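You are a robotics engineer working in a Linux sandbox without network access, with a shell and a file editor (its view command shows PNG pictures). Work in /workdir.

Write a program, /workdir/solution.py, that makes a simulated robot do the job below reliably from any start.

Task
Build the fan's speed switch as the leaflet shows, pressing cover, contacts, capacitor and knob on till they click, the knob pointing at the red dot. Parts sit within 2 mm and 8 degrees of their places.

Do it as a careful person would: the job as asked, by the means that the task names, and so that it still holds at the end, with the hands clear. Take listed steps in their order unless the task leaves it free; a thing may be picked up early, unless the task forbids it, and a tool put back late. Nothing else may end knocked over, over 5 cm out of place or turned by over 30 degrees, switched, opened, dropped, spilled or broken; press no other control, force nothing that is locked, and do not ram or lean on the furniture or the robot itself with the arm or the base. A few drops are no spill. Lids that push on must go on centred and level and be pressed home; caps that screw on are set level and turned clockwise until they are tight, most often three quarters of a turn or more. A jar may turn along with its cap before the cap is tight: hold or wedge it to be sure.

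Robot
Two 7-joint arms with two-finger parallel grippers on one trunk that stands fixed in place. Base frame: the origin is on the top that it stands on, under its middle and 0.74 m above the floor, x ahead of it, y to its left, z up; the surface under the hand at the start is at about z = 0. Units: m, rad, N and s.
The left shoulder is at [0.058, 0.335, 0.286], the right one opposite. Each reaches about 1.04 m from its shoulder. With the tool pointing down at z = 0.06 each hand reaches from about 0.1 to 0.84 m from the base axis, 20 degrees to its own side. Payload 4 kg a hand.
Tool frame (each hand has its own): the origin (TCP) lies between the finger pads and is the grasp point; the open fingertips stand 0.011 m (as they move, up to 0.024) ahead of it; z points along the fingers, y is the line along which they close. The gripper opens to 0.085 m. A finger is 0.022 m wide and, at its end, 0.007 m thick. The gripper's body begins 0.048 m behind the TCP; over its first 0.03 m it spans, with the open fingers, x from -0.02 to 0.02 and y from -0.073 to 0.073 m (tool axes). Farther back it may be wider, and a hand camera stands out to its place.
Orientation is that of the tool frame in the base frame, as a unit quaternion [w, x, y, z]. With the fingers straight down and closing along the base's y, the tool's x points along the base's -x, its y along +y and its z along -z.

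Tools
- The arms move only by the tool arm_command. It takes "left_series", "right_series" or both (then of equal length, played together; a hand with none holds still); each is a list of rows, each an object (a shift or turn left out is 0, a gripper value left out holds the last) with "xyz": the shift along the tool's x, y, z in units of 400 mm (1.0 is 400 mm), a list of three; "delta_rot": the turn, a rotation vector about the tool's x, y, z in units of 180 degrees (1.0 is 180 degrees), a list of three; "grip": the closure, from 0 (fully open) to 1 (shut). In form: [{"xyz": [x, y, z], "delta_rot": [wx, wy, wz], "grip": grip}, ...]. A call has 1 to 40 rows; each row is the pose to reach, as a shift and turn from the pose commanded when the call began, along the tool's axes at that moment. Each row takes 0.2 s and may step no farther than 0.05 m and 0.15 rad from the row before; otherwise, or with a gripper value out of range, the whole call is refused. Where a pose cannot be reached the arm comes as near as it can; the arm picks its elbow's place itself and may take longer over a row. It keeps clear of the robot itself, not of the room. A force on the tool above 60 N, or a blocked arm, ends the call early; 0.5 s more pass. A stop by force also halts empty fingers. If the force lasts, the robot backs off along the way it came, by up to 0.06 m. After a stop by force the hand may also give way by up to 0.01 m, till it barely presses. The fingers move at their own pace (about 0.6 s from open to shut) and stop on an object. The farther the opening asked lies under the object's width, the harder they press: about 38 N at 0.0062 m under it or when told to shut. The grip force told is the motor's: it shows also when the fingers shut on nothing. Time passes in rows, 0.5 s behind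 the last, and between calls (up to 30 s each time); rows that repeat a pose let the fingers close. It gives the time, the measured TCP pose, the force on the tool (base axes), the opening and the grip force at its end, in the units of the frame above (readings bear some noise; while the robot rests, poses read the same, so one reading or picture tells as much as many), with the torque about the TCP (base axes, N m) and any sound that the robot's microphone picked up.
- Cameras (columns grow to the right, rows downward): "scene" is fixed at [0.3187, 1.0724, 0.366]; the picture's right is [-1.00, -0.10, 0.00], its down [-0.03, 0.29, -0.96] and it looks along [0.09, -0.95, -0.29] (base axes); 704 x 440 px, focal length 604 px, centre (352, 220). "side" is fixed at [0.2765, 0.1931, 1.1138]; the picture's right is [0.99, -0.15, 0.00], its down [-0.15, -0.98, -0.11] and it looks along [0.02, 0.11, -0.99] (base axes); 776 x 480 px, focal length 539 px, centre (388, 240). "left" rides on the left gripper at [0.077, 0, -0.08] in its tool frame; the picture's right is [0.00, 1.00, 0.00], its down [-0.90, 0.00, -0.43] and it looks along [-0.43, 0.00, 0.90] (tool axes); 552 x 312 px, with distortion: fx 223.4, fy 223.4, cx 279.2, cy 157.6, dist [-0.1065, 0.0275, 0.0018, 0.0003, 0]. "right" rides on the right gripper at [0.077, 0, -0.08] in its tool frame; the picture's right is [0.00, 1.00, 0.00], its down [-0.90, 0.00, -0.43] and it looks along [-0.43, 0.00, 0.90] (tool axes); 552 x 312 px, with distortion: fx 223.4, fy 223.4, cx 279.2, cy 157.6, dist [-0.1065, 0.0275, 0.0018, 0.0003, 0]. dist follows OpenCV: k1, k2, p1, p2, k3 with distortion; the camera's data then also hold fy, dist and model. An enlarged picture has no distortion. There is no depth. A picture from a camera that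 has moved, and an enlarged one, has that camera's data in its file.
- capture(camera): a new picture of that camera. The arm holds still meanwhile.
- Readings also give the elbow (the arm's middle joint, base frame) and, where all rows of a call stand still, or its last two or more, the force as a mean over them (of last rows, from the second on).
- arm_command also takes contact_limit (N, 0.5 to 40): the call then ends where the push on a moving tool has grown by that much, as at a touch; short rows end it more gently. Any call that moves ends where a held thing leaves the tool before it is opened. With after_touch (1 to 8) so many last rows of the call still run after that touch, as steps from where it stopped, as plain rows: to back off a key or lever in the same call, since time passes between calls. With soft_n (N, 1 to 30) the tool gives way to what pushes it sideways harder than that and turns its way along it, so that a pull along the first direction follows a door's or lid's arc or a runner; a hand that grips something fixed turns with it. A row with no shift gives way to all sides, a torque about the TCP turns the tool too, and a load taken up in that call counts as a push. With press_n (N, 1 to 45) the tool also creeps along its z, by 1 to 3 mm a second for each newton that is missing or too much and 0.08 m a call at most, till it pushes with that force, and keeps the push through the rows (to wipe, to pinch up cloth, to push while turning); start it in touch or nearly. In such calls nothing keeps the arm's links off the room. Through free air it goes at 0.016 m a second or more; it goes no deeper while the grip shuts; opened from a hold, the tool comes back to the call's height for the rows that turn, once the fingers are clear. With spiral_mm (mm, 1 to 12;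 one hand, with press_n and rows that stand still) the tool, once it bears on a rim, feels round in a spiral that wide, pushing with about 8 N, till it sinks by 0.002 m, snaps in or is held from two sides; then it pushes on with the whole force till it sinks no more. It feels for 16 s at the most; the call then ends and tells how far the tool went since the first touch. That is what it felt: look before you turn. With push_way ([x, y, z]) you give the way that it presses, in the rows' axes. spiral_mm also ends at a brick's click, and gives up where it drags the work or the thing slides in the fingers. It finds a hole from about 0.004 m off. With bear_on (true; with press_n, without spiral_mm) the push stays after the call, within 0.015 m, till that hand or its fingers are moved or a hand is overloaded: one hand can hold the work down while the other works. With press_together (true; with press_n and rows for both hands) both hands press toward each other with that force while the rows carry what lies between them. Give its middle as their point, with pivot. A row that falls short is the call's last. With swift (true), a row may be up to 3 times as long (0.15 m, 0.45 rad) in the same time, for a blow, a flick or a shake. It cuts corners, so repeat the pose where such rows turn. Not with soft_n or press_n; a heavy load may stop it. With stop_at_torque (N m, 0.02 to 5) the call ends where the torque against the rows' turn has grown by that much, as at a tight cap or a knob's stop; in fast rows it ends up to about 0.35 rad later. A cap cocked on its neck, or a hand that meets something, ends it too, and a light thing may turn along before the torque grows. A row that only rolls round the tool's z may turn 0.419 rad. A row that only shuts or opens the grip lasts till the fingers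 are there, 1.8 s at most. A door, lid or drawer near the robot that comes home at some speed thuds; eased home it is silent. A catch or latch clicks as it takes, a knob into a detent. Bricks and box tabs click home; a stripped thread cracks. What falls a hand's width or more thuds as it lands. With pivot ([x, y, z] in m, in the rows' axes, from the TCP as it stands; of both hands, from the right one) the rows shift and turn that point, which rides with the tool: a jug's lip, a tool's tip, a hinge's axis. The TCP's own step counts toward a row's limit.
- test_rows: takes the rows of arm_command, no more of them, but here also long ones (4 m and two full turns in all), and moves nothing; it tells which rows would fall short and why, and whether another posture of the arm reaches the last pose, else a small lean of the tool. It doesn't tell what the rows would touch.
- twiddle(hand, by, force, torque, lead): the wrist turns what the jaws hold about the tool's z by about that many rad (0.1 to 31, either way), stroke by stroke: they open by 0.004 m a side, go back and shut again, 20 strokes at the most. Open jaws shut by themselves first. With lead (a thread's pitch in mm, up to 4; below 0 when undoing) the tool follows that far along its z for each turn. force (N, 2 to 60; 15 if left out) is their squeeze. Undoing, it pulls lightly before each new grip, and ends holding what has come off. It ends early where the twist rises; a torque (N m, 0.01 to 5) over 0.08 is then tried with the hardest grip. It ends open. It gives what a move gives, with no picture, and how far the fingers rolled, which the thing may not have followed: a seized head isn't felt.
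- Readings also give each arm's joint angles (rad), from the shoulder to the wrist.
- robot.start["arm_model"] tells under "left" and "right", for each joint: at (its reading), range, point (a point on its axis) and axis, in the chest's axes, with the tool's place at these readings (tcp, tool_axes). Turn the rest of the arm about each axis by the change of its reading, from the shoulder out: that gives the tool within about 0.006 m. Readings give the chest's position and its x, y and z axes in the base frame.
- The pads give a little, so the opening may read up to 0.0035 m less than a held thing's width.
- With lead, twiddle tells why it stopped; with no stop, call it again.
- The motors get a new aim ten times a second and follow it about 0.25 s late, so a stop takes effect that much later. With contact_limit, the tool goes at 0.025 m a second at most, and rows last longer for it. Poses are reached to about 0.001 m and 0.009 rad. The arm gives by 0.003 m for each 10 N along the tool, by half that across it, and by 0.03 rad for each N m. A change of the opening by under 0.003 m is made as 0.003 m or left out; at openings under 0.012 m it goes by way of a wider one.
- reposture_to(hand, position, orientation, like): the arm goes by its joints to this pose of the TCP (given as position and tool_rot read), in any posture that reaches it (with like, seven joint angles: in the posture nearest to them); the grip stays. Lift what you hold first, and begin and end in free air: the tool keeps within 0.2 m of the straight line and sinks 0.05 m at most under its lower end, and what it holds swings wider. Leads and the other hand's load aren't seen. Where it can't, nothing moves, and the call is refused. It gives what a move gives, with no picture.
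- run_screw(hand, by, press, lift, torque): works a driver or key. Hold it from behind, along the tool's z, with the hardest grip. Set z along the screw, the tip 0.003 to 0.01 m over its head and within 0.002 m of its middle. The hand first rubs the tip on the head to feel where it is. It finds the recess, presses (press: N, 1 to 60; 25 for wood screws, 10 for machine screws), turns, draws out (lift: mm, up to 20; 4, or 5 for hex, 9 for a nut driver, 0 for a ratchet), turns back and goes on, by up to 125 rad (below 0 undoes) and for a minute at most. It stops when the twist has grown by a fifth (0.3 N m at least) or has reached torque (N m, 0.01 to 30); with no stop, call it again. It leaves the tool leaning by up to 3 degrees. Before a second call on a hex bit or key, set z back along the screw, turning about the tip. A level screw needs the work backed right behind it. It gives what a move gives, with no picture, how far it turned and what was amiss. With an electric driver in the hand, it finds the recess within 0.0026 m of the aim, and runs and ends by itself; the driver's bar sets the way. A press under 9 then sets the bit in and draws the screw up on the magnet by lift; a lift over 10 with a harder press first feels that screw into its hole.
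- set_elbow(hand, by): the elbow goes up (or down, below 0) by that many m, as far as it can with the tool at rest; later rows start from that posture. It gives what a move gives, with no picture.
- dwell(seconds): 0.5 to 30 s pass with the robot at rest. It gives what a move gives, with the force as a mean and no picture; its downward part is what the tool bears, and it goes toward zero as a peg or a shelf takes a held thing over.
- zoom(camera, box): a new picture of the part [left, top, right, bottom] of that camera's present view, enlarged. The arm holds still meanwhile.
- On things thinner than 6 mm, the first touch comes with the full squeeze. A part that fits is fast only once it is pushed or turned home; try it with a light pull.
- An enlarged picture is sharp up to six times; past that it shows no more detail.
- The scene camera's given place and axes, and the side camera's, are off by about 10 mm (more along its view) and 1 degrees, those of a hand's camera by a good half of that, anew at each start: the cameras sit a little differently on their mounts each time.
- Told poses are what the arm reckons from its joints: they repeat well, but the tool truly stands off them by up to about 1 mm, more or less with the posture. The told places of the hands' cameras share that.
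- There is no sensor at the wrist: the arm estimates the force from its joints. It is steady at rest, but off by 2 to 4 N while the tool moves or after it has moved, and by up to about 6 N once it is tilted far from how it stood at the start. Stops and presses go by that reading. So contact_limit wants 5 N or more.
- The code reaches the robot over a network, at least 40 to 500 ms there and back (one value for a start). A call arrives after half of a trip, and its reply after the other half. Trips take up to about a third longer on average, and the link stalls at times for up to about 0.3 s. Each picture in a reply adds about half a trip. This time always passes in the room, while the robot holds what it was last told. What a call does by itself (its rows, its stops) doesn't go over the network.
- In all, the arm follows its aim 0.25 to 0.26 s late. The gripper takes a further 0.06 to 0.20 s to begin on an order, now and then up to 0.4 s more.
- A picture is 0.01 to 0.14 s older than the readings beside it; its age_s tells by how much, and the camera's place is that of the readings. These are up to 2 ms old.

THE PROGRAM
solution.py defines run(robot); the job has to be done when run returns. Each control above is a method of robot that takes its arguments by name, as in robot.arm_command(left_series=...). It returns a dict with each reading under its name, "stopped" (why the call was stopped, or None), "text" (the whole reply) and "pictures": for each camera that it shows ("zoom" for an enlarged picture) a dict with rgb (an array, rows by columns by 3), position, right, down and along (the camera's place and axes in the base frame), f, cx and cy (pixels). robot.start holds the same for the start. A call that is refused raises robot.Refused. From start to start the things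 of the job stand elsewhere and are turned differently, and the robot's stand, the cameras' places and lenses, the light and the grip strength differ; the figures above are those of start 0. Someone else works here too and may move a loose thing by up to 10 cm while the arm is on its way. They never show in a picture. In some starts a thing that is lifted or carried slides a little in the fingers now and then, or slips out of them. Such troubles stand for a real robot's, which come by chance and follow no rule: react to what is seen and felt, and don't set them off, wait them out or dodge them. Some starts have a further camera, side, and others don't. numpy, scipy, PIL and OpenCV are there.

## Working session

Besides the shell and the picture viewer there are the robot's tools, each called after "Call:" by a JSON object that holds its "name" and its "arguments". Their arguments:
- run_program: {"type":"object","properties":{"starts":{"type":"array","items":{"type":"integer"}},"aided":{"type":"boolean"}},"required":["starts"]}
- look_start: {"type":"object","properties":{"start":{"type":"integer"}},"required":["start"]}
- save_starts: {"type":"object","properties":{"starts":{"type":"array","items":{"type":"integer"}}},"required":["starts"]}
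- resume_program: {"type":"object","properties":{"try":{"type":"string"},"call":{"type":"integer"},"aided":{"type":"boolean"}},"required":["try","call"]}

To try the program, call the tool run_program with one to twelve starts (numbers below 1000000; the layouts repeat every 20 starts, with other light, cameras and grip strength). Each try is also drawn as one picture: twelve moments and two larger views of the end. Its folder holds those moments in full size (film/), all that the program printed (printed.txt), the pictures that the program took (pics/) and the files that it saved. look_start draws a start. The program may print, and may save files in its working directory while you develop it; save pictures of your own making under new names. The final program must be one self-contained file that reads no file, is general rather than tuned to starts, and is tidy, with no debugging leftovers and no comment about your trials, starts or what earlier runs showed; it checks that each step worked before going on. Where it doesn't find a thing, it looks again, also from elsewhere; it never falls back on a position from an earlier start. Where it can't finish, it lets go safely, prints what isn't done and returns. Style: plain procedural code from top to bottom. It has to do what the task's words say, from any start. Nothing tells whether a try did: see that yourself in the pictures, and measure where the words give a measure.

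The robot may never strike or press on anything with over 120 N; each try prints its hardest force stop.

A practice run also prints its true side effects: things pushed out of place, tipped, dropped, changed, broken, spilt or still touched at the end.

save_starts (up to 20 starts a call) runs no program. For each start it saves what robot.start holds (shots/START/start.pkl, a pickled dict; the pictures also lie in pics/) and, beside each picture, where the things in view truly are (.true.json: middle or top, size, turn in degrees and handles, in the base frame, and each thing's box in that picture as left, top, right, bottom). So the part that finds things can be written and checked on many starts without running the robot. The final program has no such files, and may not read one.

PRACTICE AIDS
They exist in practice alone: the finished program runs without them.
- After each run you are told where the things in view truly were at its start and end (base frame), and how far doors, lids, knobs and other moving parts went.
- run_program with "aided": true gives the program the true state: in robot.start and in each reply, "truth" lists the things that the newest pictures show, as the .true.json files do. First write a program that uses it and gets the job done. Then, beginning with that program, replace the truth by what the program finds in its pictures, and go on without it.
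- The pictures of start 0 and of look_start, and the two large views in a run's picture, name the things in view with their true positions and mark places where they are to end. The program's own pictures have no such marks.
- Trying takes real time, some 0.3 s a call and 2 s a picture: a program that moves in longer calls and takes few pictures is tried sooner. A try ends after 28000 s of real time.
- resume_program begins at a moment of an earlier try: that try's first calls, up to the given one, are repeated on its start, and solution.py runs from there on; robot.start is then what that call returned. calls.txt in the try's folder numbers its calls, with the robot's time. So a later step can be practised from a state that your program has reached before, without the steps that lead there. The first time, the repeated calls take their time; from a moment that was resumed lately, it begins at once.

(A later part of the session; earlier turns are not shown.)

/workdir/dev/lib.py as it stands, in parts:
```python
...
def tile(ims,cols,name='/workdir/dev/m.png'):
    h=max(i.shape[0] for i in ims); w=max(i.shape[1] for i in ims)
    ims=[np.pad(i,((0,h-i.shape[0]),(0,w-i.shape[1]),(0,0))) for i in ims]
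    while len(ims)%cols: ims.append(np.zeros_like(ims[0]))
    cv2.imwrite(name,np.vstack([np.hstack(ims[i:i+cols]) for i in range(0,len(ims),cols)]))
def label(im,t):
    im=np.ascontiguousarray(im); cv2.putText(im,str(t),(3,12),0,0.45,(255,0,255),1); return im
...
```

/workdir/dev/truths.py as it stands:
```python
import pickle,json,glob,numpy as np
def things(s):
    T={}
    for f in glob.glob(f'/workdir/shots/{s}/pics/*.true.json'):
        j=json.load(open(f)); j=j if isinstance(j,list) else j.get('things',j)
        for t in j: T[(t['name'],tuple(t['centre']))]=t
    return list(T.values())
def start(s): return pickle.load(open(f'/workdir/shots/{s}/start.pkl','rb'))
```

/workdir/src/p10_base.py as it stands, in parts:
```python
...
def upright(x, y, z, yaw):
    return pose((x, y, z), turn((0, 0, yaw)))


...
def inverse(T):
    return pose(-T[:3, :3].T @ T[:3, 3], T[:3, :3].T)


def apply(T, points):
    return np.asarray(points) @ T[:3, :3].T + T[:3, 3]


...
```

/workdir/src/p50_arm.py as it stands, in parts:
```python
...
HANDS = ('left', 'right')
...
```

Call:
{"name": "run_program", "arguments": {"starts": [21,42,63,34,78,49,59,88], "aided": true}}

```text
start 21: the program crashed; ended at 3 s after 1 calls; force stops 0; side effects: none; picture: runs/014_start21/film.png
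truly, at the start (base frame, m): weighted fan foot middle [0.232, -0.088, 0.025], turned -101.0 degrees; key spring middle [0.155, 0.219, 0.011], turned -88.0 degrees; red switch key middle [0.219, 0.133, 0.017], turned -88.0 degrees; key spring middle [0.156, 0.175, 0.011], turned -88.0 degrees; white switch key middle [0.217, 0.221, 0.017], turned -88.0 degrees; key spring middle [0.157, 0.131, 0.011], turned -88.0 degrees; yellow switch key middle [0.221, 0.089, 0.017], turned -88.0 degrees; key spring middle [0.159, 0.087, 0.011], turned -88.0 degrees; blue switch key middle [0.218, 0.177, 0.017], turned -88.0 degrees; latch bar middle [0.291, 0.158, 0.012], turned -88.0 degrees; contact block middle [0.168, -0.269, 0.016], turned -90.0 degrees; contact block middle [0.168, -0.325, 0.016], turned -90.0 degrees; contact block middle [0.168, -0.381, 0.016], turned -90.0 degrees; switch cover middle [0.3, -0.325, 0.014], turned -90.0 degrees; capacitor middle [0.224, -0.281, 0.019], turned -90.0 degrees; timer knob middle [0.224, -0.369, 0.013], turned -90.0 degrees
truly, at the end (base frame, m): weighted fan foot middle [0.232, -0.088, 0.025], turned -101.0 degrees; key spring middle [0.155, 0.219, 0.011], turned -88.0 degrees; red switch key middle [0.219, 0.133, 0.017], turned -88.0 degrees; key spring middle [0.156, 0.175, 0.011], turned -88.0 degrees; white switch key middle [0.217, 0.221, 0.017], turned -88.0 degrees; key spring middle [0.157, 0.131, 0.011], turned -88.0 degrees; yellow switch key middle [0.221, 0.089, 0.017], turned -88.0 degrees; key spring middle [0.159, 0.087, 0.011], turned -88.0 degrees; blue switch key middle [0.218, 0.177, 0.017], turned -88.0 degrees; latch bar middle [0.291, 0.158, 0.012], turned -88.0 degrees; contact block middle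 [0.168, -0.269, 0.016], turned -90.0 degrees; contact block middle [0.168, -0.325, 0.016], turned -90.0 degrees; contact block middle [0.168, -0.381, 0.016], turned -90.0 degrees; switch cover middle [0.3, -0.325, 0.014], turned -90.0 degrees; capacitor middle [0.224, -0.281, 0.019], turned -90.0 degrees; timer knob middle [0.224, -0.369, 0.013], turned -90.0 degrees
Traceback (most recent call last):
  File "solution.py", line 1003, in run
    try: _run(Spy(robot))
         ~~~~^^^^^^^^^^^^
  File "solution.py", line 941, in run
    take_over(hand); now['bench']=now['foot']; park(other(hand))
    ~~~~~~~~~^^^^^^
  File "solution.py", line 923, in take_over
    park(other(hand))
    ~~~~^^^^^^^^^^^^^
  File "solution.py", line 798, in park
    travel(hand, goal, below=height - CLEAR_HEIGHT)
    ~~~~~~^^^^^^^^^^^^^^^^^^^^^^^^^^^^^^^^^^^^^^^^^
  File "solution.py", line 662, in travel
    raise Trouble('a move was stopped: %s' % now['reading']['stopped'])
<run_path>.Trouble: a move was stopped: stopped in row 9 (right hand): the arm was blocked (upper arm on something outside); the commanded pose is now the measured one

start 42: the program ran to its end; ended at 46 s after 36 calls; force stops 0; side effects: none; picture: runs/014_start42/film.png
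truly, at the start (base frame, m): weighted fan foot middle [0.382, 0.209, 0.025], turned -143.0 degrees; key spring middle [0.573, 0.455, 0.011], turned -136.0 degrees; red switch key middle [0.554, 0.349, 0.017], turned -136.0 degrees; key spring middle [0.542, 0.425, 0.011], turned -136.0 degrees; white switch key middle [0.617, 0.411, 0.017], turned -136.0 degrees; key spring middle [0.51, 0.394, 0.011], turned -136.0 degrees; yellow switch key middle [0.522, 0.319, 0.017], turned -136.0 degrees; key spring middle [0.479, 0.363, 0.011], turned -136.0 degrees; blue switch key middle [0.585, 0.38, 0.017], turned -136.0 degrees; latch bar middle [0.62, 0.313, 0.012], turned -136.0 degrees; contact block middle [0.217, 0.114, 0.016], turned -137.0 degrees; contact block middle [0.177, 0.076, 0.016], turned -137.0 degrees; contact block middle [0.136, 0.037, 0.016], turned -137.0 degrees; switch cover middle [0.267, -0.02, 0.014], turned -137.0 degrees; capacitor middle [0.247, 0.065, 0.019], turned -137.0 degrees; timer knob middle [0.183, 0.005, 0.013], turned -137.0 degrees
truly, at the end (base frame, m): weighted fan foot middle [0.382, 0.209, 0.025], turned -143.0 degrees; key spring middle [0.573, 0.455, 0.011], turned -136.0 degrees; red switch key middle [0.554, 0.349, 0.017], turned -136.0 degrees; key spring middle [0.542, 0.425, 0.011], turned -136.0 degrees; white switch key middle [0.617, 0.411, 0.017], turned -136.0 degrees; key spring middle [0.51, 0.394, 0.011], turned -136.0 degrees; yellow switch key middle [0.522, 0.319, 0.017], turned -136.0 degrees; key spring middle [0.479, 0.363, 0.011], turned -136.0 degrees; blue switch key middle [0.585, 0.38, 0.017], turned -136.0 degrees; latch bar middle [0.62, 0.313, 0.012], turned -136.0 degrees; contact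 block middle [0.217, 0.114, 0.016], turned -137.0 degrees; contact block middle [0.177, 0.076, 0.016], turned -137.0 degrees; contact block middle [0.136, 0.037, 0.016], turned -137.0 degrees; switch cover middle [0.267, -0.02, 0.014], turned -137.0 degrees; capacitor middle [0.247, 0.065, 0.019], turned -137.0 degrees; timer knob middle [0.183, 0.005, 0.013], turned -137.0 degrees

start 63: the program ran to its end; ended at 35 s after 36 calls; force stops 0; side effects: none; picture: runs/014_start63/film.png
truly, at the start (base frame, m): weighted fan foot middle [0.357, 0.211, 0.025], turned -137.0 degrees; key spring middle [0.586, 0.448, 0.011], turned -138.0 degrees; red switch key middle [0.562, 0.343, 0.017], turned -138.0 degrees; key spring middle [0.553, 0.418, 0.011], turned -138.0 degrees; white switch key middle [0.627, 0.402, 0.017], turned -138.0 degrees; key spring middle [0.52, 0.389, 0.011], turned -138.0 degrees; yellow switch key middle [0.529, 0.313, 0.017], turned -138.0 degrees; key spring middle [0.488, 0.359, 0.011], turned -138.0 degrees; blue switch key middle [0.595, 0.372, 0.017], turned -138.0 degrees; latch bar middle [0.627, 0.304, 0.012], turned -138.0 degrees; contact block middle [0.225, 0.1, 0.016], turned -136.0 degrees; contact block middle [0.185, 0.061, 0.016], turned -136.0 degrees; contact block middle [0.145, 0.022, 0.016], turned -136.0 degrees; switch cover middle [0.278, -0.033, 0.014], turned -136.0 degrees; capacitor middle [0.256, 0.052, 0.019], turned -136.0 degrees; timer knob middle [0.193, -0.01, 0.013], turned -136.0 degrees
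truly, at the end (base frame, m): weighted fan foot middle [0.357, 0.211, 0.025], turned -137.0 degrees; key spring middle [0.586, 0.448, 0.011], turned -138.0 degrees; red switch key middle [0.562, 0.343, 0.017], turned -138.0 degrees; key spring middle [0.553, 0.418, 0.011], turned -138.0 degrees; white switch key middle [0.627, 0.402, 0.017], turned -138.0 degrees; key spring middle [0.52, 0.389, 0.011], turned -138.0 degrees; yellow switch key middle [0.529, 0.313, 0.017], turned -138.0 degrees; key spring middle [0.488, 0.359, 0.011], turned -138.0 degrees; blue switch key middle [0.595, 0.372, 0.017], turned -138.0 degrees; latch bar middle [0.627, 0.304, 0.012], turned -138.0 degrees; contact block middle [0.225, 0.1, 0.016], turned -136.0 degrees; contact block middle [0.185, 0.061, 0.016], turned -136.0 degrees; contact block middle [0.145, 0.022, 0.016], turned -136.0 degrees; switch cover middle [0.278, -0.033, 0.014], turned -136.0 degrees; capacitor middle [0.256, 0.052, 0.019], turned -136.0 degrees; timer knob middle [0.193, -0.01, 0.013], turned -136.0 degrees

start 34: the program ran to its end; ended at 75 s after 80 calls; force stops 0; side effects: none; picture: runs/014_start34/film.png
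truly, at the start (base frame, m): weighted fan foot middle [0.187, 0.129, 0.025], turned -89.0 degrees; key spring middle [0.192, 0.43, 0.011], turned -92.0 degrees; red switch key middle [0.251, 0.34, 0.017], turned -92.0 degrees; white switch key middle [0.253, 0.428, 0.017], turned -92.0 degrees; yellow switch key middle [0.25, 0.296, 0.017], turned -92.0 degrees; blue switch key middle [0.252, 0.384, 0.017], turned -92.0 degrees; latch bar middle [0.324, 0.36, 0.012], turned -92.0 degrees; contact block middle [0.161, -0.069, 0.016], turned -94.0 degrees; contact block middle [0.157, -0.125, 0.016], turned -94.0 degrees; contact block middle [0.153, -0.181, 0.016], turned -94.0 degrees; switch cover middle [0.289, -0.134, 0.014], turned -94.0 degrees; capacitor middle [0.216, -0.085, 0.019], turned -94.0 degrees; timer knob middle [0.21, -0.173, 0.013], turned -94.0 degrees; switch leaflet middle [0.499, 0.124, 0.133], turned -92.0 degrees; contact tray middle [0.229, -0.13, 0.006], turned -94.0 degrees; key tray middle [0.262, 0.362, 0.006], turned -92.0 degrees
truly, at the end (base frame, m): weighted fan foot middle [0.187, 0.129, 0.025], turned -89.0 degrees; key spring middle [0.192, 0.43, 0.011], turned -92.0 degrees; red switch key middle [0.251, 0.34, 0.017], turned -92.0 degrees; white switch key middle [0.253, 0.428, 0.017], turned -92.0 degrees; yellow switch key middle [0.25, 0.296, 0.017], turned -92.0 degrees; blue switch key middle [0.252, 0.384, 0.017], turned -92.0 degrees; latch bar middle [0.324, 0.36, 0.012], turned -92.0 degrees; contact block middle [0.161, -0.069, 0.016], turned -94.0 degrees; contact block middle [0.157, -0.125, 0.016], turned -94.0 degrees; contact block middle [0.153, -0.181, 0.016], turned -94.0 degrees; switch cover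 middle [0.289, -0.134, 0.014], turned -94.0 degrees; capacitor middle [0.216, -0.085, 0.019], turned -94.0 degrees; timer knob middle [0.21, -0.173, 0.013], turned -94.0 degrees; contact tray middle [0.229, -0.13, 0.006], turned -94.0 degrees; switch leaflet middle [0.499, 0.124, 0.133], turned -92.0 degrees

start 78: the program ran to its end; ended at 52 s after 51 calls; force stops 0; side effects: none; picture: runs/014_start78/film.png
truly, at the start (base frame, m): weighted fan foot middle [0.368, -0.184, 0.025], turned -56.0 degrees; key spring middle [0.127, 0.005, 0.011], turned -44.0 degrees; red switch key middle [0.234, -0.011, 0.017], turned -44.0 degrees; key spring middle [0.159, -0.025, 0.011], turned -44.0 degrees; white switch key middle [0.17, 0.05, 0.017], turned -44.0 degrees; key spring middle [0.191, -0.056, 0.011], turned -44.0 degrees; yellow switch key middle [0.266, -0.041, 0.017], turned -44.0 degrees; key spring middle [0.223, -0.086, 0.011], turned -44.0 degrees; blue switch key middle [0.202, 0.019, 0.017], turned -44.0 degrees; latch bar middle [0.267, 0.056, 0.012], turned -44.0 degrees; contact block middle [0.447, -0.357, 0.016], turned -46.0 degrees; contact block middle [0.486, -0.397, 0.016], turned -46.0 degrees; contact block middle [0.525, -0.437, 0.016], turned -46.0 degrees; switch cover middle [0.581, -0.305, 0.014], turned -46.0 degrees; capacitor middle [0.496, -0.326, 0.019], turned -46.0 degrees; timer knob middle [0.557, -0.389, 0.013], turned -46.0 degrees
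truly, at the end (base frame, m): weighted fan foot middle [0.368, -0.184, 0.025], turned -56.0 degrees; key spring middle [0.127, 0.005, 0.011], turned -44.0 degrees; red switch key middle [0.234, -0.011, 0.017], turned -44.0 degrees; key spring middle [0.159, -0.025, 0.011], turned -44.0 degrees; white switch key middle [0.17, 0.05, 0.017], turned -44.0 degrees; key spring middle [0.191, -0.056, 0.011], turned -44.0 degrees; yellow switch key middle [0.266, -0.041, 0.017], turned -44.0 degrees; key spring middle [0.223, -0.086, 0.011], turned -44.0 degrees; blue switch key middle [0.202, 0.019, 0.017], turned -44.0 degrees; latch bar middle [0.267, 0.056, 0.012], turned -44.0 degrees; contact block middle [0.447, -0.357, 0.016], turned -46.0 degrees; contact block middle [0.486, -0.397, 0.016], turned -46.0 degrees; contact block middle [0.525, -0.437, 0.016], turned -46.0 degrees; switch cover middle [0.581, -0.305, 0.014], turned -46.0 degrees; capacitor middle [0.496, -0.326, 0.019], turned -46.0 degrees; timer knob middle [0.557, -0.389, 0.013], turned -46.0 degrees

start 49: the program ran to its end; ended at 30 s after 37 calls; force stops 0; side effects: none; picture: runs/014_start49/film.png
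truly, at the start (base frame, m): weighted fan foot middle [0.374, 0.223, 0.025], turned -126.0 degrees; key spring middle [0.567, 0.462, 0.011], turned -135.0 degrees; red switch key middle [0.548, 0.356, 0.017], turned -135.0 degrees; key spring middle [0.535, 0.431, 0.011], turned -135.0 degrees; white switch key middle [0.61, 0.417, 0.017], turned -135.0 degrees; key spring middle [0.504, 0.4, 0.011], turned -135.0 degrees; yellow switch key middle [0.516, 0.325, 0.017], turned -135.0 degrees; key spring middle [0.473, 0.369, 0.011], turned -135.0 degrees; blue switch key middle [0.579, 0.386, 0.017], turned -135.0 degrees; latch bar middle [0.614, 0.32, 0.012], turned -135.0 degrees; contact block middle [0.213, 0.125, 0.016], turned -139.0 degrees; contact block middle [0.171, 0.088, 0.016], turned -139.0 degrees; contact block middle [0.129, 0.052, 0.016], turned -139.0 degrees; switch cover middle [0.258, -0.011, 0.014], turned -139.0 degrees; capacitor middle [0.241, 0.075, 0.019], turned -139.0 degrees; timer knob middle [0.175, 0.017, 0.013], turned -139.0 degrees
truly, at the end (base frame, m): weighted fan foot middle [0.374, 0.223, 0.025], turned -126.0 degrees; key spring middle [0.567, 0.462, 0.011], turned -135.0 degrees; red switch key middle [0.548, 0.356, 0.017], turned -135.0 degrees; key spring middle [0.535, 0.431, 0.011], turned -135.0 degrees; white switch key middle [0.61, 0.417, 0.017], turned -135.0 degrees; key spring middle [0.504, 0.4, 0.011], turned -135.0 degrees; yellow switch key middle [0.516, 0.325, 0.017], turned -135.0 degrees; key spring middle [0.473, 0.369, 0.011], turned -135.0 degrees; blue switch key middle [0.579, 0.386, 0.017], turned -135.0 degrees; latch bar middle [0.614, 0.32, 0.012], turned -135.0 degrees; contact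 block middle [0.213, 0.125, 0.016], turned -139.0 degrees; contact block middle [0.171, 0.088, 0.016], turned -139.0 degrees; contact block middle [0.129, 0.052, 0.016], turned -139.0 degrees; switch cover middle [0.258, -0.011, 0.014], turned -139.0 degrees; capacitor middle [0.241, 0.075, 0.019], turned -139.0 degrees; timer knob middle [0.175, 0.017, 0.013], turned -139.0 degrees

start 59: the program ran to its end; ended at 73 s after 82 calls; force stops 0; side effects: none; picture: runs/014_start59/film.png
truly, at the start (base frame, m): weighted fan foot middle [0.188, 0.124, 0.025], turned -99.0 degrees; key spring middle [0.185, 0.429, 0.011], turned -90.0 degrees; red switch key middle [0.247, 0.341, 0.017], turned -90.0 degrees; key spring middle [0.185, 0.385, 0.011], turned -90.0 degrees; white switch key middle [0.247, 0.429, 0.017], turned -90.0 degrees; key spring middle [0.185, 0.341, 0.011], turned -90.0 degrees; yellow switch key middle [0.247, 0.297, 0.017], turned -90.0 degrees; key spring middle [0.185, 0.297, 0.011], turned -90.0 degrees; blue switch key middle [0.247, 0.385, 0.017], turned -90.0 degrees; latch bar middle [0.319, 0.363, 0.012], turned -90.0 degrees; contact block middle [0.167, -0.068, 0.016], turned -88.0 degrees; contact block middle [0.169, -0.124, 0.016], turned -88.0 degrees; contact block middle [0.171, -0.18, 0.016], turned -88.0 degrees; switch cover middle [0.301, -0.119, 0.014], turned -88.0 degrees; capacitor middle [0.223, -0.078, 0.019], turned -88.0 degrees; timer knob middle [0.226, -0.166, 0.013], turned -88.0 degrees
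truly, at the end (base frame, m): weighted fan foot middle [0.188, 0.124, 0.025], turned -99.0 degrees; key spring middle [0.185, 0.429, 0.011], turned -90.0 degrees; red switch key middle [0.247, 0.341, 0.017], turned -90.0 degrees; key spring middle [0.185, 0.385, 0.011], turned -90.0 degrees; white switch key middle [0.247, 0.429, 0.017], turned -90.0 degrees; key spring middle [0.185, 0.341, 0.011], turned -90.0 degrees; yellow switch key middle [0.247, 0.297, 0.017], turned -90.0 degrees; key spring middle [0.185, 0.297, 0.011], turned -90.0 degrees; blue switch key middle [0.247, 0.385, 0.017], turned -90.0 degrees; latch bar middle [0.319, 0.363, 0.012], turned -90.0 degrees; contact block middle [0.167, -0.068, 0.016], turned -88.0 degrees; contact block middle [0.169, -0.124, 0.016], turned -88.0 degrees; contact block middle [0.171, -0.18, 0.016], turned -88.0 degrees; switch cover middle [0.301, -0.119, 0.014], turned -88.0 degrees; capacitor middle [0.223, -0.078, 0.019], turned -88.0 degrees; timer knob middle [0.226, -0.166, 0.013], turned -88.0 degrees

start 88: the program ran to its end; ended at 30 s after 40 calls; force stops 0; side effects: none; picture: runs/014_start88/film.png
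truly, at the start (base frame, m): weighted fan foot middle [0.379, 0.209, 0.025], turned -148.0 degrees; key spring middle [0.548, 0.474, 0.011], turned -136.0 degrees; red switch key middle [0.528, 0.368, 0.017], turned -136.0 degrees; key spring middle [0.516, 0.444, 0.011], turned -136.0 degrees; white switch key middle [0.591, 0.43, 0.017], turned -136.0 degrees; key spring middle [0.485, 0.413, 0.011], turned -136.0 degrees; yellow switch key middle [0.496, 0.338, 0.017], turned -136.0 degrees; key spring middle [0.453, 0.382, 0.011], turned -136.0 degrees; blue switch key middle [0.559, 0.399, 0.017], turned -136.0 degrees; latch bar middle [0.594, 0.332, 0.012], turned -136.0 degrees; contact block middle [0.206, 0.122, 0.016], turned -135.0 degrees; contact block middle [0.167, 0.082, 0.016], turned -135.0 degrees; contact block middle [0.127, 0.043, 0.016], turned -135.0 degrees; switch cover middle [0.26, -0.01, 0.014], turned -135.0 degrees; capacitor middle [0.237, 0.074, 0.019], turned -135.0 degrees; timer knob middle [0.176, 0.012, 0.013], turned -135.0 degrees
truly, at the end (base frame, m): weighted fan foot middle [0.379, 0.209, 0.025], turned -148.0 degrees; key spring middle [0.548, 0.474, 0.011], turned -136.0 degrees; red switch key middle [0.528, 0.368, 0.017], turned -136.0 degrees; key spring middle [0.516, 0.444, 0.011], turned -136.0 degrees; white switch key middle [0.591, 0.43, 0.017], turned -136.0 degrees; key spring middle [0.485, 0.413, 0.011], turned -136.0 degrees; yellow switch key middle [0.496, 0.338, 0.017], turned -136.0 degrees; key spring middle [0.453, 0.382, 0.011], turned -136.0 degrees; blue switch key middle [0.559, 0.399, 0.017], turned -136.0 degrees; latch bar middle [0.594, 0.332, 0.012], turned -136.0 degrees; contact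 block middle [0.206, 0.122, 0.016], turned -135.0 degrees; contact block middle [0.167, 0.082, 0.016], turned -135.0 degrees; contact block middle [0.127, 0.043, 0.016], turned -135.0 degrees; switch cover middle [0.26, -0.01, 0.014], turned -135.0 degrees; capacitor middle [0.237, 0.074, 0.019], turned -135.0 degrees; timer knob middle [0.176, 0.012, 0.013], turned -135.0 degrees
```

```bash
cd /workdir; head -5 runs/014_start21/trace.txt | cut -c1-330; python - <<'E'
import pickle,cv2,numpy as np,glob
print(sorted(glob.glob('/workdir/runs/014_start21/film/*'))[:30])
E
grep -h -E "mount|TROUBLE|unreach|real" runs/014_*/trace.txt | cut -c1-220
```

```text
rough 2.272346 [240. -80.   0.] -102.0
    send r park 11   to [ 174.3 -618.1  260. ] err [84.7 55.4  3.5] F [0.0, 0.2, -0.6] op 0.0853 0.0 el 0.6 q7 -1.655 ['the right upper arm leant on something, up to 81 N', 'hardest press of base, trunk or arm so far: 77 N', 'stops so far: 1', 'stopped in row 9 (right hand): the arm was blocked (upper arm on something outside); 
!!! TROUBLE travel a move was stopped: stopped in row 9 (right hand): the arm was blocked (upper arm on something outside); the commanded pose is now the measured one
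Traceback (most recent call last):
  File "solution.py", line 1003, in run
['/workdir/runs/014_start21/film/00_0s.png', '/workdir/runs/014_start21/film/01_0s.png', '/workdir/runs/014_start21/film/02_0s.png', '/workdir/runs/014_start21/film/03_0s.png', '/workdir/runs/014_start21/film/04_0s.png', '/workdir/runs/014_start21/film/05_0s.png', '/workdir/runs/014_start21/film/06_3s.png', '/workdir/runs/014_start21/film/07_3s.png', '/workdir/runs/014_start21/film/08_3s.png', '/workdir/runs/014_start21/film/09_3s.png', '/workdir/runs/014_start21/film/10_3s.png', '/workdir/runs/014_start21/film/11_3s.png']
!!! TROUBLE travel a move was stopped: stopped in row 9 (right hand): the arm was blocked (upper arm on something outside); the commanded pose is now the measured one
real 2 s
  mount right 4 rms 0.30 [1.5 2.6 0.7 1.6 5.7 2.3] foot [188.1 128.7   0. ] -88.91
  mount left 4 rms 0.37 [4.5 1.7 4.5 6.4 1.  1.4] foot [189.  129.5   0. ] -88.97
real 93 s
  mount left 4 rms 0.29 [ 0.9 -2.9 -1.6 -3.6 -9.4  1.3] foot [382.2 208.3   0. ] -143.28
real 54 s
  mount left 4 rms 0.35 [  0.4   0.  -18.2   6.1  -4.3  -1.4] foot [375.6 221.2   0. ] -126.09
real 43 s
  mount right 4 rms 0.27 [ -1.3  -6.3 -10.6   0.5   0.2  -1.1] foot [188.6 124.1   0. ] -98.93
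  mount left 4 rms 0.33 [-3.3 -3.9 -9.   5.3  3.8  2.3] foot [188.1 124.6   0. ] -98.61
real 93 s
  mount left 4 rms 0.30 [-6.8 -1.6 -0.2  9.5  2.   3.6] foot [357.9 209.4   0. ] -136.32
real 43 s
  mount right 4 rms 0.36 [ 4.4  0.4  1.2  2.6  2.5 -4.2] foot [ 368.7 -183.3    0. ] -55.01
  unreachable right go_over [(array([217.5,  24.8, 170. ]), 0, array([0., 0.]))] right hand would fall short: row 2 (row 2: the arm would meet the other arm; short by 0.045 m and 0.07 rad; no clear posture reaches the la
  unreachable right go_over [(array([217.5,  24.8, 170. ]), 30, array([0., 0.]))] right hand would fall short: row 2 (row 2: the arm would meet the other arm; short by 0.042 m and 0.157 rad; no clear posture reaches the 
  unreachable right go_over [(array([217.5,  24.8, 170. ]), -30, array([0., 0.]))] right hand would fall short: row 2 (row 2: the arm would meet the other arm; short by 0.046 m and 0.0 rad; no clear posture reaches the l
  unreachable right go_over [(array([202.5,   9.8, 170. ]), 30, array([0., 0.]))] right hand would fall short: row 1 (row 1: the arm would meet the other arm; short by 0.047 m and 0.0 rad; no clear posture reaches the la
real 61 s
  mount left 4 rms 0.45 [-3.9 -9.  -5.5  2.9 -1.5 -2. ] foot [379.9 207.1   0. ] -147.53
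real 40 s
```

View /workdir/runs/014_start21/film.png

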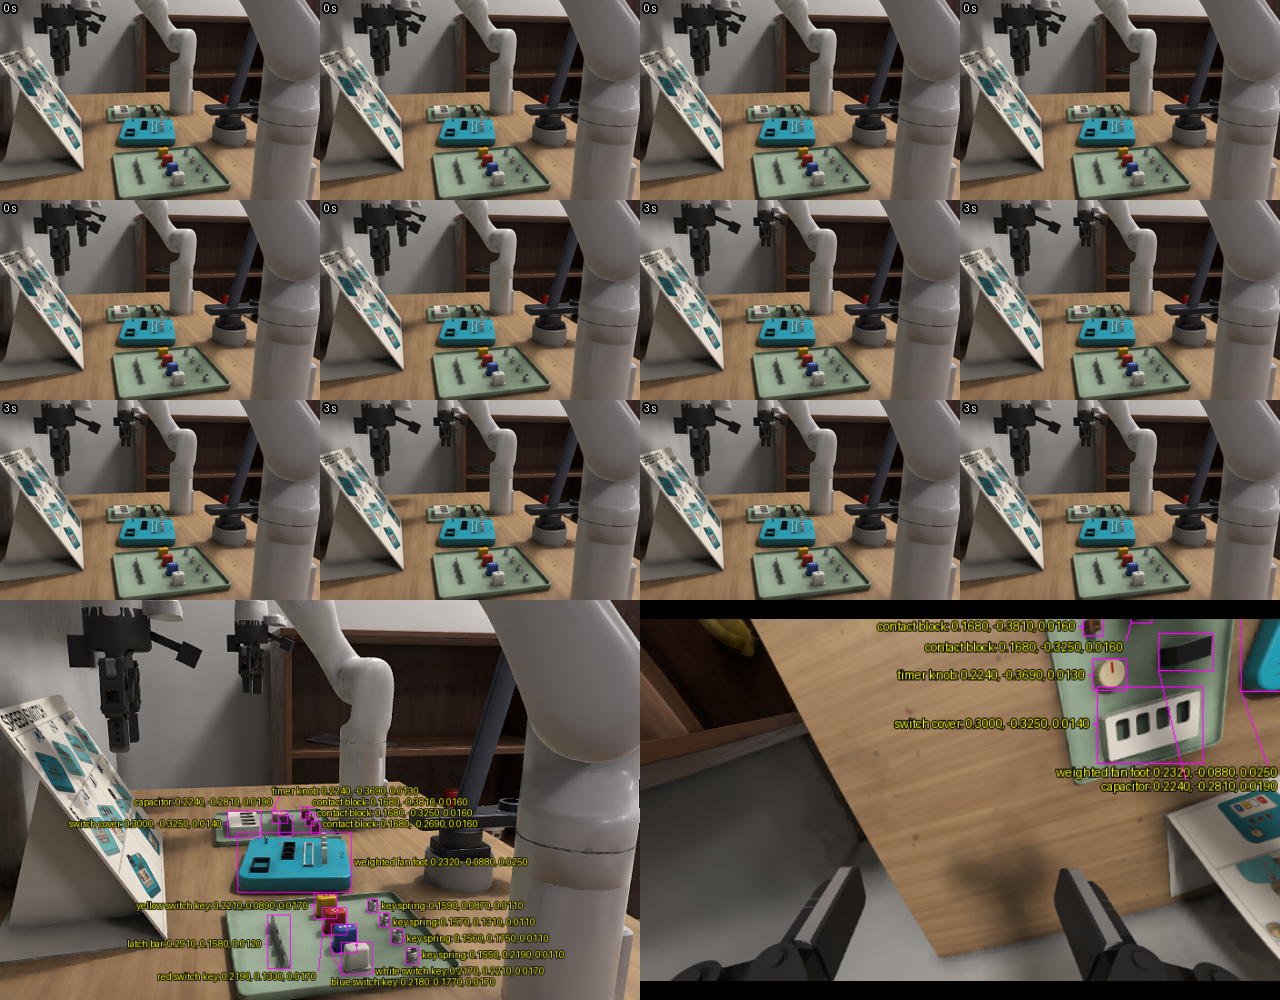

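```bash
cd /workdir; cat runs/014_start21/calls.txt | cut -c1-300; head -2 runs/014_start21/trace.txt | tail -1 | cut -c330-; cat > /tmp/a.py <<'E'
exec(open('/workdir/dev/lib.py').read())
import os
for s in sorted(map(int,os.listdir('/workdir/shots'))):
    if s%20 not in (1,4,17,14,19,18,2): continue
    r=start(s); T=things(s); f=[t for t in T if 'foot' in t['name']][0]; F=upright(*f['centre'][:2],0,np.radians(f['yaw']))
    print(s,*[(h[0],np.round(r[h+'_position'],2),'el',np.round(r[h+'_elbow'],2),np.round(apply(inverse(F),r[h+'_elbow'])[:2],2),'q',np.round(r[h+'_joint angles'],1)[[0,2,6]]) for h in HANDS])
E
python /tmp/a.py | sed 's/array//g; s/  */ /g'; grep -h -E "park|set_el|repos" runs/014_start{34,78,59}/trace.txt | cut -c1-170
```

```text
1 2.4 s arm_command
 the commanded pose is now'] t 2.4
1 ('l', ([0.45, 0.06, 0.22]), 'el', ([0.25, 0.27, 0.66]), ([-0.35, -0.05]), 'q', ([ 0.4, -0.4, 2.4])) ('r', ([ 0.41, -0.35, 0.27]), 'el', ([ 0.19, -0.58, 0.6 ]), ([0.49, 0.05]), 'q', ([2. , 1.4, 2.4]))
2 ('l', ([0.49, 0.56, 0.28]), 'el', ([0.26, 0.36, 0.65]), ([ 0.01, -0.19]), 'q', ([-0.1, 0.7, -2.4])) ('r', ([0.38, 0.03, 0.25]), 'el', ([ 0.1 , -0.09, 0.63]), ([0.41, 0.07]), 'q', ([-1.8, -2.2, 2.7]))
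4 ('l', ([0.38, 0.03, 0.27]), 'el', ([0.18, 0.25, 0.68]), ([-0.34, -0. ]), 'q', ([ 0.6, -0.2, 2.3])) ('r', ([ 0.5 , -0.45, 0.26]), 'el', ([ 0.29, -0.23, 0.63]), ([0.15, 0.06]), 'q', ([ 0.5, 1.2, -2.3]))
14 ('l', ([0.45, 0.52, 0.22]), 'el', ([0.23, 0.34, 0.67]), ([-0.21, 0.05]), 'q', ([-0. , 0.6, -2.4])) ('r', ([0.37, 0.04, 0.22]), 'el', ([ 0.2 , -0.19, 0.66]), ([0.32, 0. ]), 'q', ([ 0.8, -0. , 2.3]))
17 ('l', ([ 0.38, -0. , 0.25]), 'el', ([0.17, 0.2 , 0.67]), ([-0.31, -0.05]), 'q', ([0.9, 0.1, 2.4])) ('r', ([ 0.42, -0.46, 0.25]), 'el', ([ 0.19, -0.28, 0.68]), ([ 0.18, -0.05]), 'q', ([ 0.4, 1. , -2.5]))
18 ('l', ([0.37, 0.34, 0.24]), 'el', ([0.18, 0.09, 0.61]), ([-0.33, 0. ]), 'q', ([-2.1, -1.3, -2.2])) ('r', ([ 0.39, -0.43, 0.3 ]), 'el', ([ 0.12, -0.3 , 0.7 ]), ([-0.04, -0.27]), 'q', ([ 0.6, 1.1, -2.7]))
19 ('l', ([0.39, 0.59, 0.3 ]), 'el', ([0.38, 0.28, 0.55]), ([-0.19, 0.17]), 'q', ([ 0.2, 1.8, -1.6])) ('r', ([0.45, 0.09, 0.25]), 'el', ([ 0.24, -0.14, 0.62]), ([0.25, 0.09]), 'q', ([0.8, 0.1, 2.4]))
101 ('l', ([0.46, 0.04, 0.25]), 'el', ([0.24, 0.25, 0.66]), ([-0.33, -0.05]), 'q', ([ 0.4, -0.3, 2.4])) ('r', ([ 0.44, -0.45, 0.25]), 'el', ([ 0.21, -0.27, 0.67]), ([0.18, 0.01]), 'q', ([ 0.4, 1. , -2.5]))
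102 ('l', ([0.42, 0.46, 0.34]), 'el', ([0.14, 0.34, 0.7 ]), ([ 0.12, -0.25]), 'q', ([-0. , 0.4, -2.7])) ('r', ([ 0.37, -0.34, 0.24]), 'el', ([ 0.2 , -0.08, 0.6 ]), ([0.32, 0.12]), 'q', ([-2.1, -1.3, -2.2]))
104 ('l', ([0.46, 0.03, 0.25]), 'el', ([0.22, 0.22, 0.66]), ([-0.3 , 0.04]), 'q', ([ 0.6, -0. , 2.5])) ('r', ([ 0.29, -0.24, 0.34]), 'el', ([ 0.06, -0.46, 0.69]), ([ 0.35, -0.19]), 'q', ([1.5, 0.8, 2.4]))
114 ('l', ([0.24, 0.29, 0.34]), 'el', ([0.05, 0.53, 0.66]), ([-0.4 , -0.13]), 'q', ([1.5, 0.7, 2.3])) ('r', ([0.38, 0.03, 0.22]), 'el', ([ 0.19, -0.2 , 0.66]), ([0.32, 0. ]), 'q', ([ 0.8, -0. , 2.3]))
117 ('l', ([0.38, 0. , 0.22]), 'el', ([0.19, 0.22, 0.67]), ([-0.32, -0.02]), 'q', ([ 0.7, -0.1, 2.3])) ('r', ([ 0.3 , -0.23, 0.33]), 'el', ([ 0.03, -0.38, 0.7 ]), ([ 0.27, -0.22]), 'q', ([1. , 0.5, 2.6]))
118 ('l', ([0.37, 0.34, 0.24]), 'el', ([0.18, 0.09, 0.61]), ([-0.33, 0. ]), 'q', ([-2.1, -1.3, -2.2])) ('r', ([ 0.44, -0.45, 0.32]), 'el', ([ 0.19, -0.27, 0.68]), ([-0.03, -0.2 ]), 'q', ([ 0.5, 1.2, -2.5]))
119 ('l', ([0.43, 0.48, 0.25]), 'el', ([0.21, 0.28, 0.68]), ([-0.16, -0. ]), 'q', ([ 0.4, 1. , -2.4])) ('r', ([0.37, 0.06, 0.22]), 'el', ([ 0.2 , -0.17, 0.65]), ([0.29, 0.05]), 'q', ([ 0.9, -0. , 2.2]))
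221 ('l', ([0.45, 0.08, 0.22]), 'el', ([0.25, 0.28, 0.66]), ([-0.37, -0.05]), 'q', ([ 0.3, -0.4, 2.4])) ('r', ([ 0.45, -0.43, 0.28]), 'el', ([ 0.2 , -0.61, 0.57]), ([0.52, 0.06]), 'q', ([2. , 1.4, 2.6]))
222 ('l', ([0.37, 0.57, 0.35]), 'el', ([0.13, 0.37, 0.7 ]), ([ 0.1 , -0.28]), 'q', ([-0.4, 0.3, -2.4])) ('r', ([ 0.36, -0.26, 0.24]), 'el', ([ 0.12, -0.07, 0.61]), ([0.38, 0.06]), 'q', ([-1.8, -1.4, -2.5]))
224 ('l', ([0.46, 0.05, 0.22]), 'el', ([0.25, 0.26, 0.65]), ([-0.34, 0.08]), 'q', ([ 0.4, -0.4, 2.4])) ('r', ([ 0.53, -0.43, 0.22]), 'el', ([ 0.29, -0.24, 0.62]), ([0.17, 0.06]), 'q', ([ 0.4, 1. , -2.5]))
234 ('l', ([0.42, 0.46, 0.27]), 'el', ([0.16, 0.33, 0.69]), ([-0.2 , -0.02]), 'q', ([ 0.1, 0.5, -2.6])) ('r', ([0.37, 0.06, 0.22]), 'el', ([ 0.2 , -0.18, 0.65]), ([0.3, 0. ]), 'q', ([ 0.9, -0. , 2.2]))
237 ('l', ([0.46, 0.03, 0.26]), 'el', ([0.23, 0.22, 0.66]), ([-0.32, 0.01]), 'q', ([ 0.6, -0.1, 2.5])) ('r', ([ 0.39, -0.38, 0.31]), 'el', ([ 0.16, -0.59, 0.6 ]), ([ 0.49, -0.1 ]), 'q', ([1.9, 1.2, 2.4]))
238 ('l', ([0.37, 0.34, 0.26]), 'el', ([0.18, 0.09, 0.61]), ([-0.33, -0. ]), 'q', ([-2.1, -1.3, -2.2])) ('r', ([ 0.48, -0.58, 0.26]), 'el', ([ 0.25, -0.38, 0.66]), ([ 0.1 , -0.21]), 'q', ([-0.2, 0.5, -2.4]))
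239 ('l', ([0.43, 0.45, 0.29]), 'el', ([0.16, 0.61, 0.59]), ([-0.47, -0.1 ]), 'q', ([1.9, 1.4, 2.6])) ('r', ([0.38, 0.02, 0.22]), 'el', ([ 0.19, -0.2 , 0.66]), ([0.32, 0.06]), 'q', ([ 0.8, -0.1, 2.3]))
341 ('l', ([0.38, 0.01, 0.22]), 'el', ([0.18, 0.21, 0.67]), ([-0.29, -0.11]), 'q', ([0.8, 0. , 2.4])) ('r', ([ 0.44, -0.32, 0.28]), 'el', ([ 0.22, -0.55, 0.61]), ([0.45, 0.08]), 'q', ([-0.9, -1.6, 2.4]))
342 ('l', ([0.46, 0.59, 0.26]), 'el', ([0.23, 0.4 , 0.67]), ([ 0.01, -0.24]), 'q', ([-0.3, 0.4, -2.4])) ('r', ([0.38, 0.02, 0.25]), 'el', ([ 0.07, -0.05, 0.6 ]), ([0.41, 0.02]), 'q', ([-1.7, -1.9, -0.2]))
344 ('l', ([0.45, 0.08, 0.22]), 'el', ([0.25, 0.28, 0.66]), ([-0.36, 0.07]), 'q', ([ 0.3, -0.4, 2.4])) ('r', ([ 0.43, -0.34, 0.26]), 'el', ([ 0.24, -0.08, 0.57]), ([-0. , 0.03]), 'q', ([-2.2, -1.4, -2.2]))
354 ('l', ([0.42, 0.62, 0.28]), 'el', ([0.16, 0.48, 0.67]), ([-0.35, -0.02]), 'q', ([-0.9, -0.4, -2.6])) ('r', ([0.37, 0.05, 0.22]), 'el', ([ 0.19, -0.18, 0.66]), ([0.31, 0. ]), 'q', ([ 0.9, -0. , 2.3]))
357 ('l', ([ 0.38, -0.01, 0.22]), 'el', ([0.18, 0.2 , 0.67]), ([-0.3 , -0.04]), 'q', ([0.9, 0.1, 2.4])) ('r', ([ 0.29, -0.24, 0.35]), 'el', ([ 0.06, -0.46, 0.69]), ([ 0.35, -0.19]), 'q', ([1.5, 0.8, 2.4]))
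358 ('l', ([0.36, 0.26, 0.28]), 'el', ([0.1 , 0.09, 0.63]), ([-0.37, -0.07]), 'q', ([-1.8, -1.3, -2.5])) ('r', ([ 0.45, -0.49, 0.28]), 'el', ([ 0.21, -0.3 , 0.68]), ([ 0.01, -0.2 ]), 'q', ([ 0.2, 0.8, -2.5]))
359 ('l', ([0.37, 0.5 , 0.28]), 'el', ([0.13, 0.34, 0.7 ]), ([-0.2 , -0.09]), 'q', ([-0. , 0.6, -2.5])) ('r', ([0.38, 0.01, 0.22]), 'el', ([ 0.18, -0.2 , 0.67]), ([0.32, 0.05]), 'q', ([0.8, 0. , 2.3]))
    send l park 10   to [130.  632.  258.1] err [-0.  -0.2  0.4] F [1.6, 1.0, -0.5] op 0.0851 0.1 el 0.71 q7 -2.494  t 2.6
    send r park 13   to [ 359.5 -410.   200. ] err [-0.2 -0.3  0.5] F [0.8, 1.2, 0.0] op 0.0851 0.1 el 0.69 q7 -0.337  t 35.4
   reposture_to  [0.979, -0.124, -0.099, 2.36, -0.014, 0.911, -2.639] [0.0351, 0.377, 0.703] None 45.8
    send l park 2  {'contact_limit': 20} to [373.7  38.3 294.5] err [ 0.2 -0.  -0.2] F [0.1, -0.2, -1.6] op 0.0853 0.0 el 0.53 q7 -3.011  t 2.2
    send l park 2  {'contact_limit': 20} to [370.8  71.7 288.7] err [-0.5  0.1  0.5] F [-0.4, 0.2, 0.8] op 0.0853 0.1 el 0.53 q7 -2.962  t 4.4
    send l park 2  {'contact_limit': 20} to [367.9 105.1 283. ] err [-0.3 -0.2  0.2] F [-0.2, -0.4, -1.1] op 0.0853 0.1 el 0.54 q7 -2.927  t 6.5
    send l park 2  {'contact_limit': 20} to [365.  138.6 277.2] err [-0.3  0.1 -0.3] F [-1.9, 0.8, -1.6] op 0.0853 0.1 el 0.54 q7 -2.894  t 8.7
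    send l park 2  {'contact_limit': 20} to [362.1 172.  271.5] err [-0.5 -0.2 -0.6] F [-0.2, -0.7, -0.9] op 0.0853 0.1 el 0.54 q7 -2.866  t 10.9
    send l park 2  {'contact_limit': 20} to [359.2 205.4 265.7] err [ 0.2  0.  -0.6] F [0.0, 0.4, -2.5] op 0.0853 0.0 el 0.55 q7 -2.847  t 13.0
    send l park 2  {'contact_limit': 20} to [356.3 238.8 260. ] err [-0.1  0.1 -0.2] F [-1.7, -0.6, 0.2] op 0.0853 0.0 el 0.55 q7 -2.827  t 15.2
   reposture_to  [0.281, 0.12, 0.035, 2.117, -0.003, 0.902, -2.344] [0.1111, -0.3211, 0.703] None 20.7
    send l park 2  {'contact_limit': 20} to [363.9 268.8 260. ] err [-0.3  0.3 -0.4] F [-0.9, 0.3, -0.4] op 0.0853 0.1 el 0.56 q7 -2.838  t 38.8
    send l park 9   to [123.5 633.4 247.6] err [-0.1 -0.2  0.1] F [1.7, -1.1, -1.7] op 0.0853 0.0 el 0.7 q7 -2.402  t 2.6
    send r park 12   to [ 367.3 -371.1  200. ] err [-1.  -0.4 -0.1] F [-0.1, 1.0, -0.8] op 0.0853 0.1 el 0.69 q7 -0.365  t 35.6
   reposture_to  [0.991, -0.134, -0.082, 2.367, -0.01, 0.906, -2.635] [0.0338, 0.3798, 0.703] None 44.2
```

```bash
cd /workdir; cat > /tmp/a.py <<'E'
exec(open('/workdir/dev/lib.py').read())
ims=[]
for s in (1,101,221,341,4,104,224,344,17,117,237,357,14,114,234,354,19,119,239,359,2,102,222,18,118,238):
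    r=start(s)
    if 'side' in r['pictures']:
        p=r['pictures']['side']; print(s,np.round(p['position'],2),np.round(p['along'],2))
        if len(ims)<9: ims.append(label(cv2.resize(p['rgb'][...,::-1],(517,320),interpolation=cv2.INTER_AREA),s))
tile(ims,3)
E
python /tmp/a.py
```

```text
1 [-0.08 -0.04  1.  ] [ 0.34 -0.14 -0.93]
101 [-0.4   0.5   0.36] [ 0.64 -0.72 -0.27]
221 [-0.1  -0.    1.01] [ 0.36 -0.19 -0.91]
341 [-0.   -0.24  1.  ] [ 0.14  0.13 -0.98]
4 [ 0.2  -0.04  1.08] [-0.09 -0.02 -1.  ]
104 [-0.09  0.11  0.96] [ 0.26 -0.16 -0.95]
224 [-0.13  0.4   0.84] [ 0.38 -0.52 -0.77]
344 [-0.03  0.16  0.97] [ 0.16 -0.25 -0.96]
17 [-0.24  0.04  1.33] [ 0.29 -0.13 -0.95]
117 [-0.07  0.03  1.34] [ 0.14 -0.11 -0.98]
237 [-0.07  0.36  0.87] [ 0.27 -0.52 -0.81]
357 [ 0.02 -0.07  1.01] [ 0.12 -0.04 -0.99]
14 [-0.02 -0.04  1.39] [ 0.09  0.13 -0.99]
114 [-0.03 -0.06  0.97] [ 0.12  0.2  -0.97]
234 [-0.1   0.06  1.01] [ 0.36  0.11 -0.93]
354 [-0.08  0.17  1.08] [ 0.26  0.01 -0.96]
19 [-0.02  0.08  1.07] [ 0.21  0.07 -0.98]
119 [-0.01  0.51  1.33] [ 0.12 -0.32 -0.94]
239 [0.23 0.08 1.05] [-0.11  0.02 -0.99]
359 [-0.17  0.15  0.99] [ 0.36 -0.06 -0.93]
2 [0.03 0.16 0.95] [ 0.33  0.08 -0.94]
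102 [0.03 0.21 1.05] [ 0.29  0.01 -0.96]
222 [0.12 0.31 1.03] [ 0.21 -0.07 -0.98]
18 [ 0.17 -0.32  1.07] [ 0.24  0.08 -0.97]
118 [ 0.46 -0.29  1.09] [-0.08  0.11 -0.99]
238 [ 0.39 -0.08  1.12] [-0.11 -0.19 -0.98]
```

View /workdir/dev/m.png

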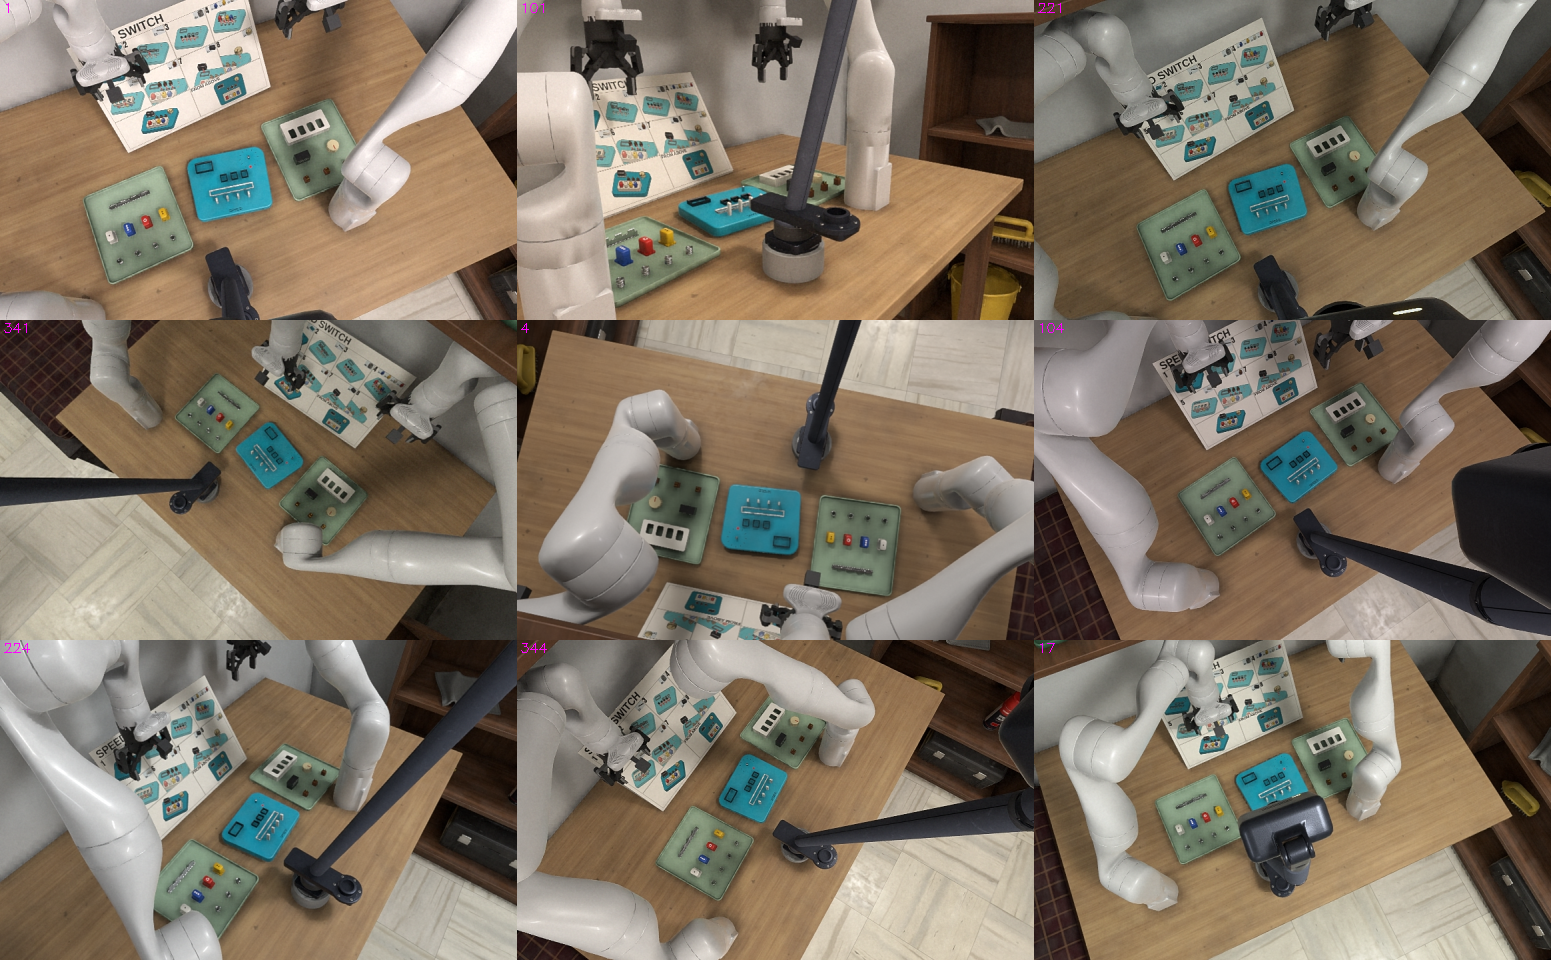

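```bash
cd /workdir; cat > solution.py <<'E'
def run(robot):
    r=robot.start; print(r['right_elbow'],r['right_joint angles'],r['right_position'])
    for c in ('scene','side'):
        try: robot.capture(camera=c)
        except robot.Refused: pass
E
python - <<'E'
import json,glob
for f in sorted(glob.glob('/workdir/runs/014_start21/pics/000_s*.json')): print(f,open(f).read()[:400])
E
```

```text
/workdir/runs/014_start21/pics/000_scene.json {"position": [0.3485, 0.7373, 0.3127], "right": [-0.9826, 0.1857, 0.0], "down": [0.0407, 0.2156, -0.9756], "along": [-0.1812, -0.9587, -0.2194], "f": 604.4, "cx": 352.0, "cy": 220.0, "age_s": 0.084}
/workdir/runs/014_start21/pics/000_side.json {"position": [-0.044, -0.0066, 1.0203], "right": [-0.5564, -0.8309, 0.0], "down": [-0.7999, 0.5357, -0.2704], "along": [0.2247, -0.1505, -0.9628], "f": 413.9, "cx": 388.0, "cy": 240.0, "age_s": 0.05}
```

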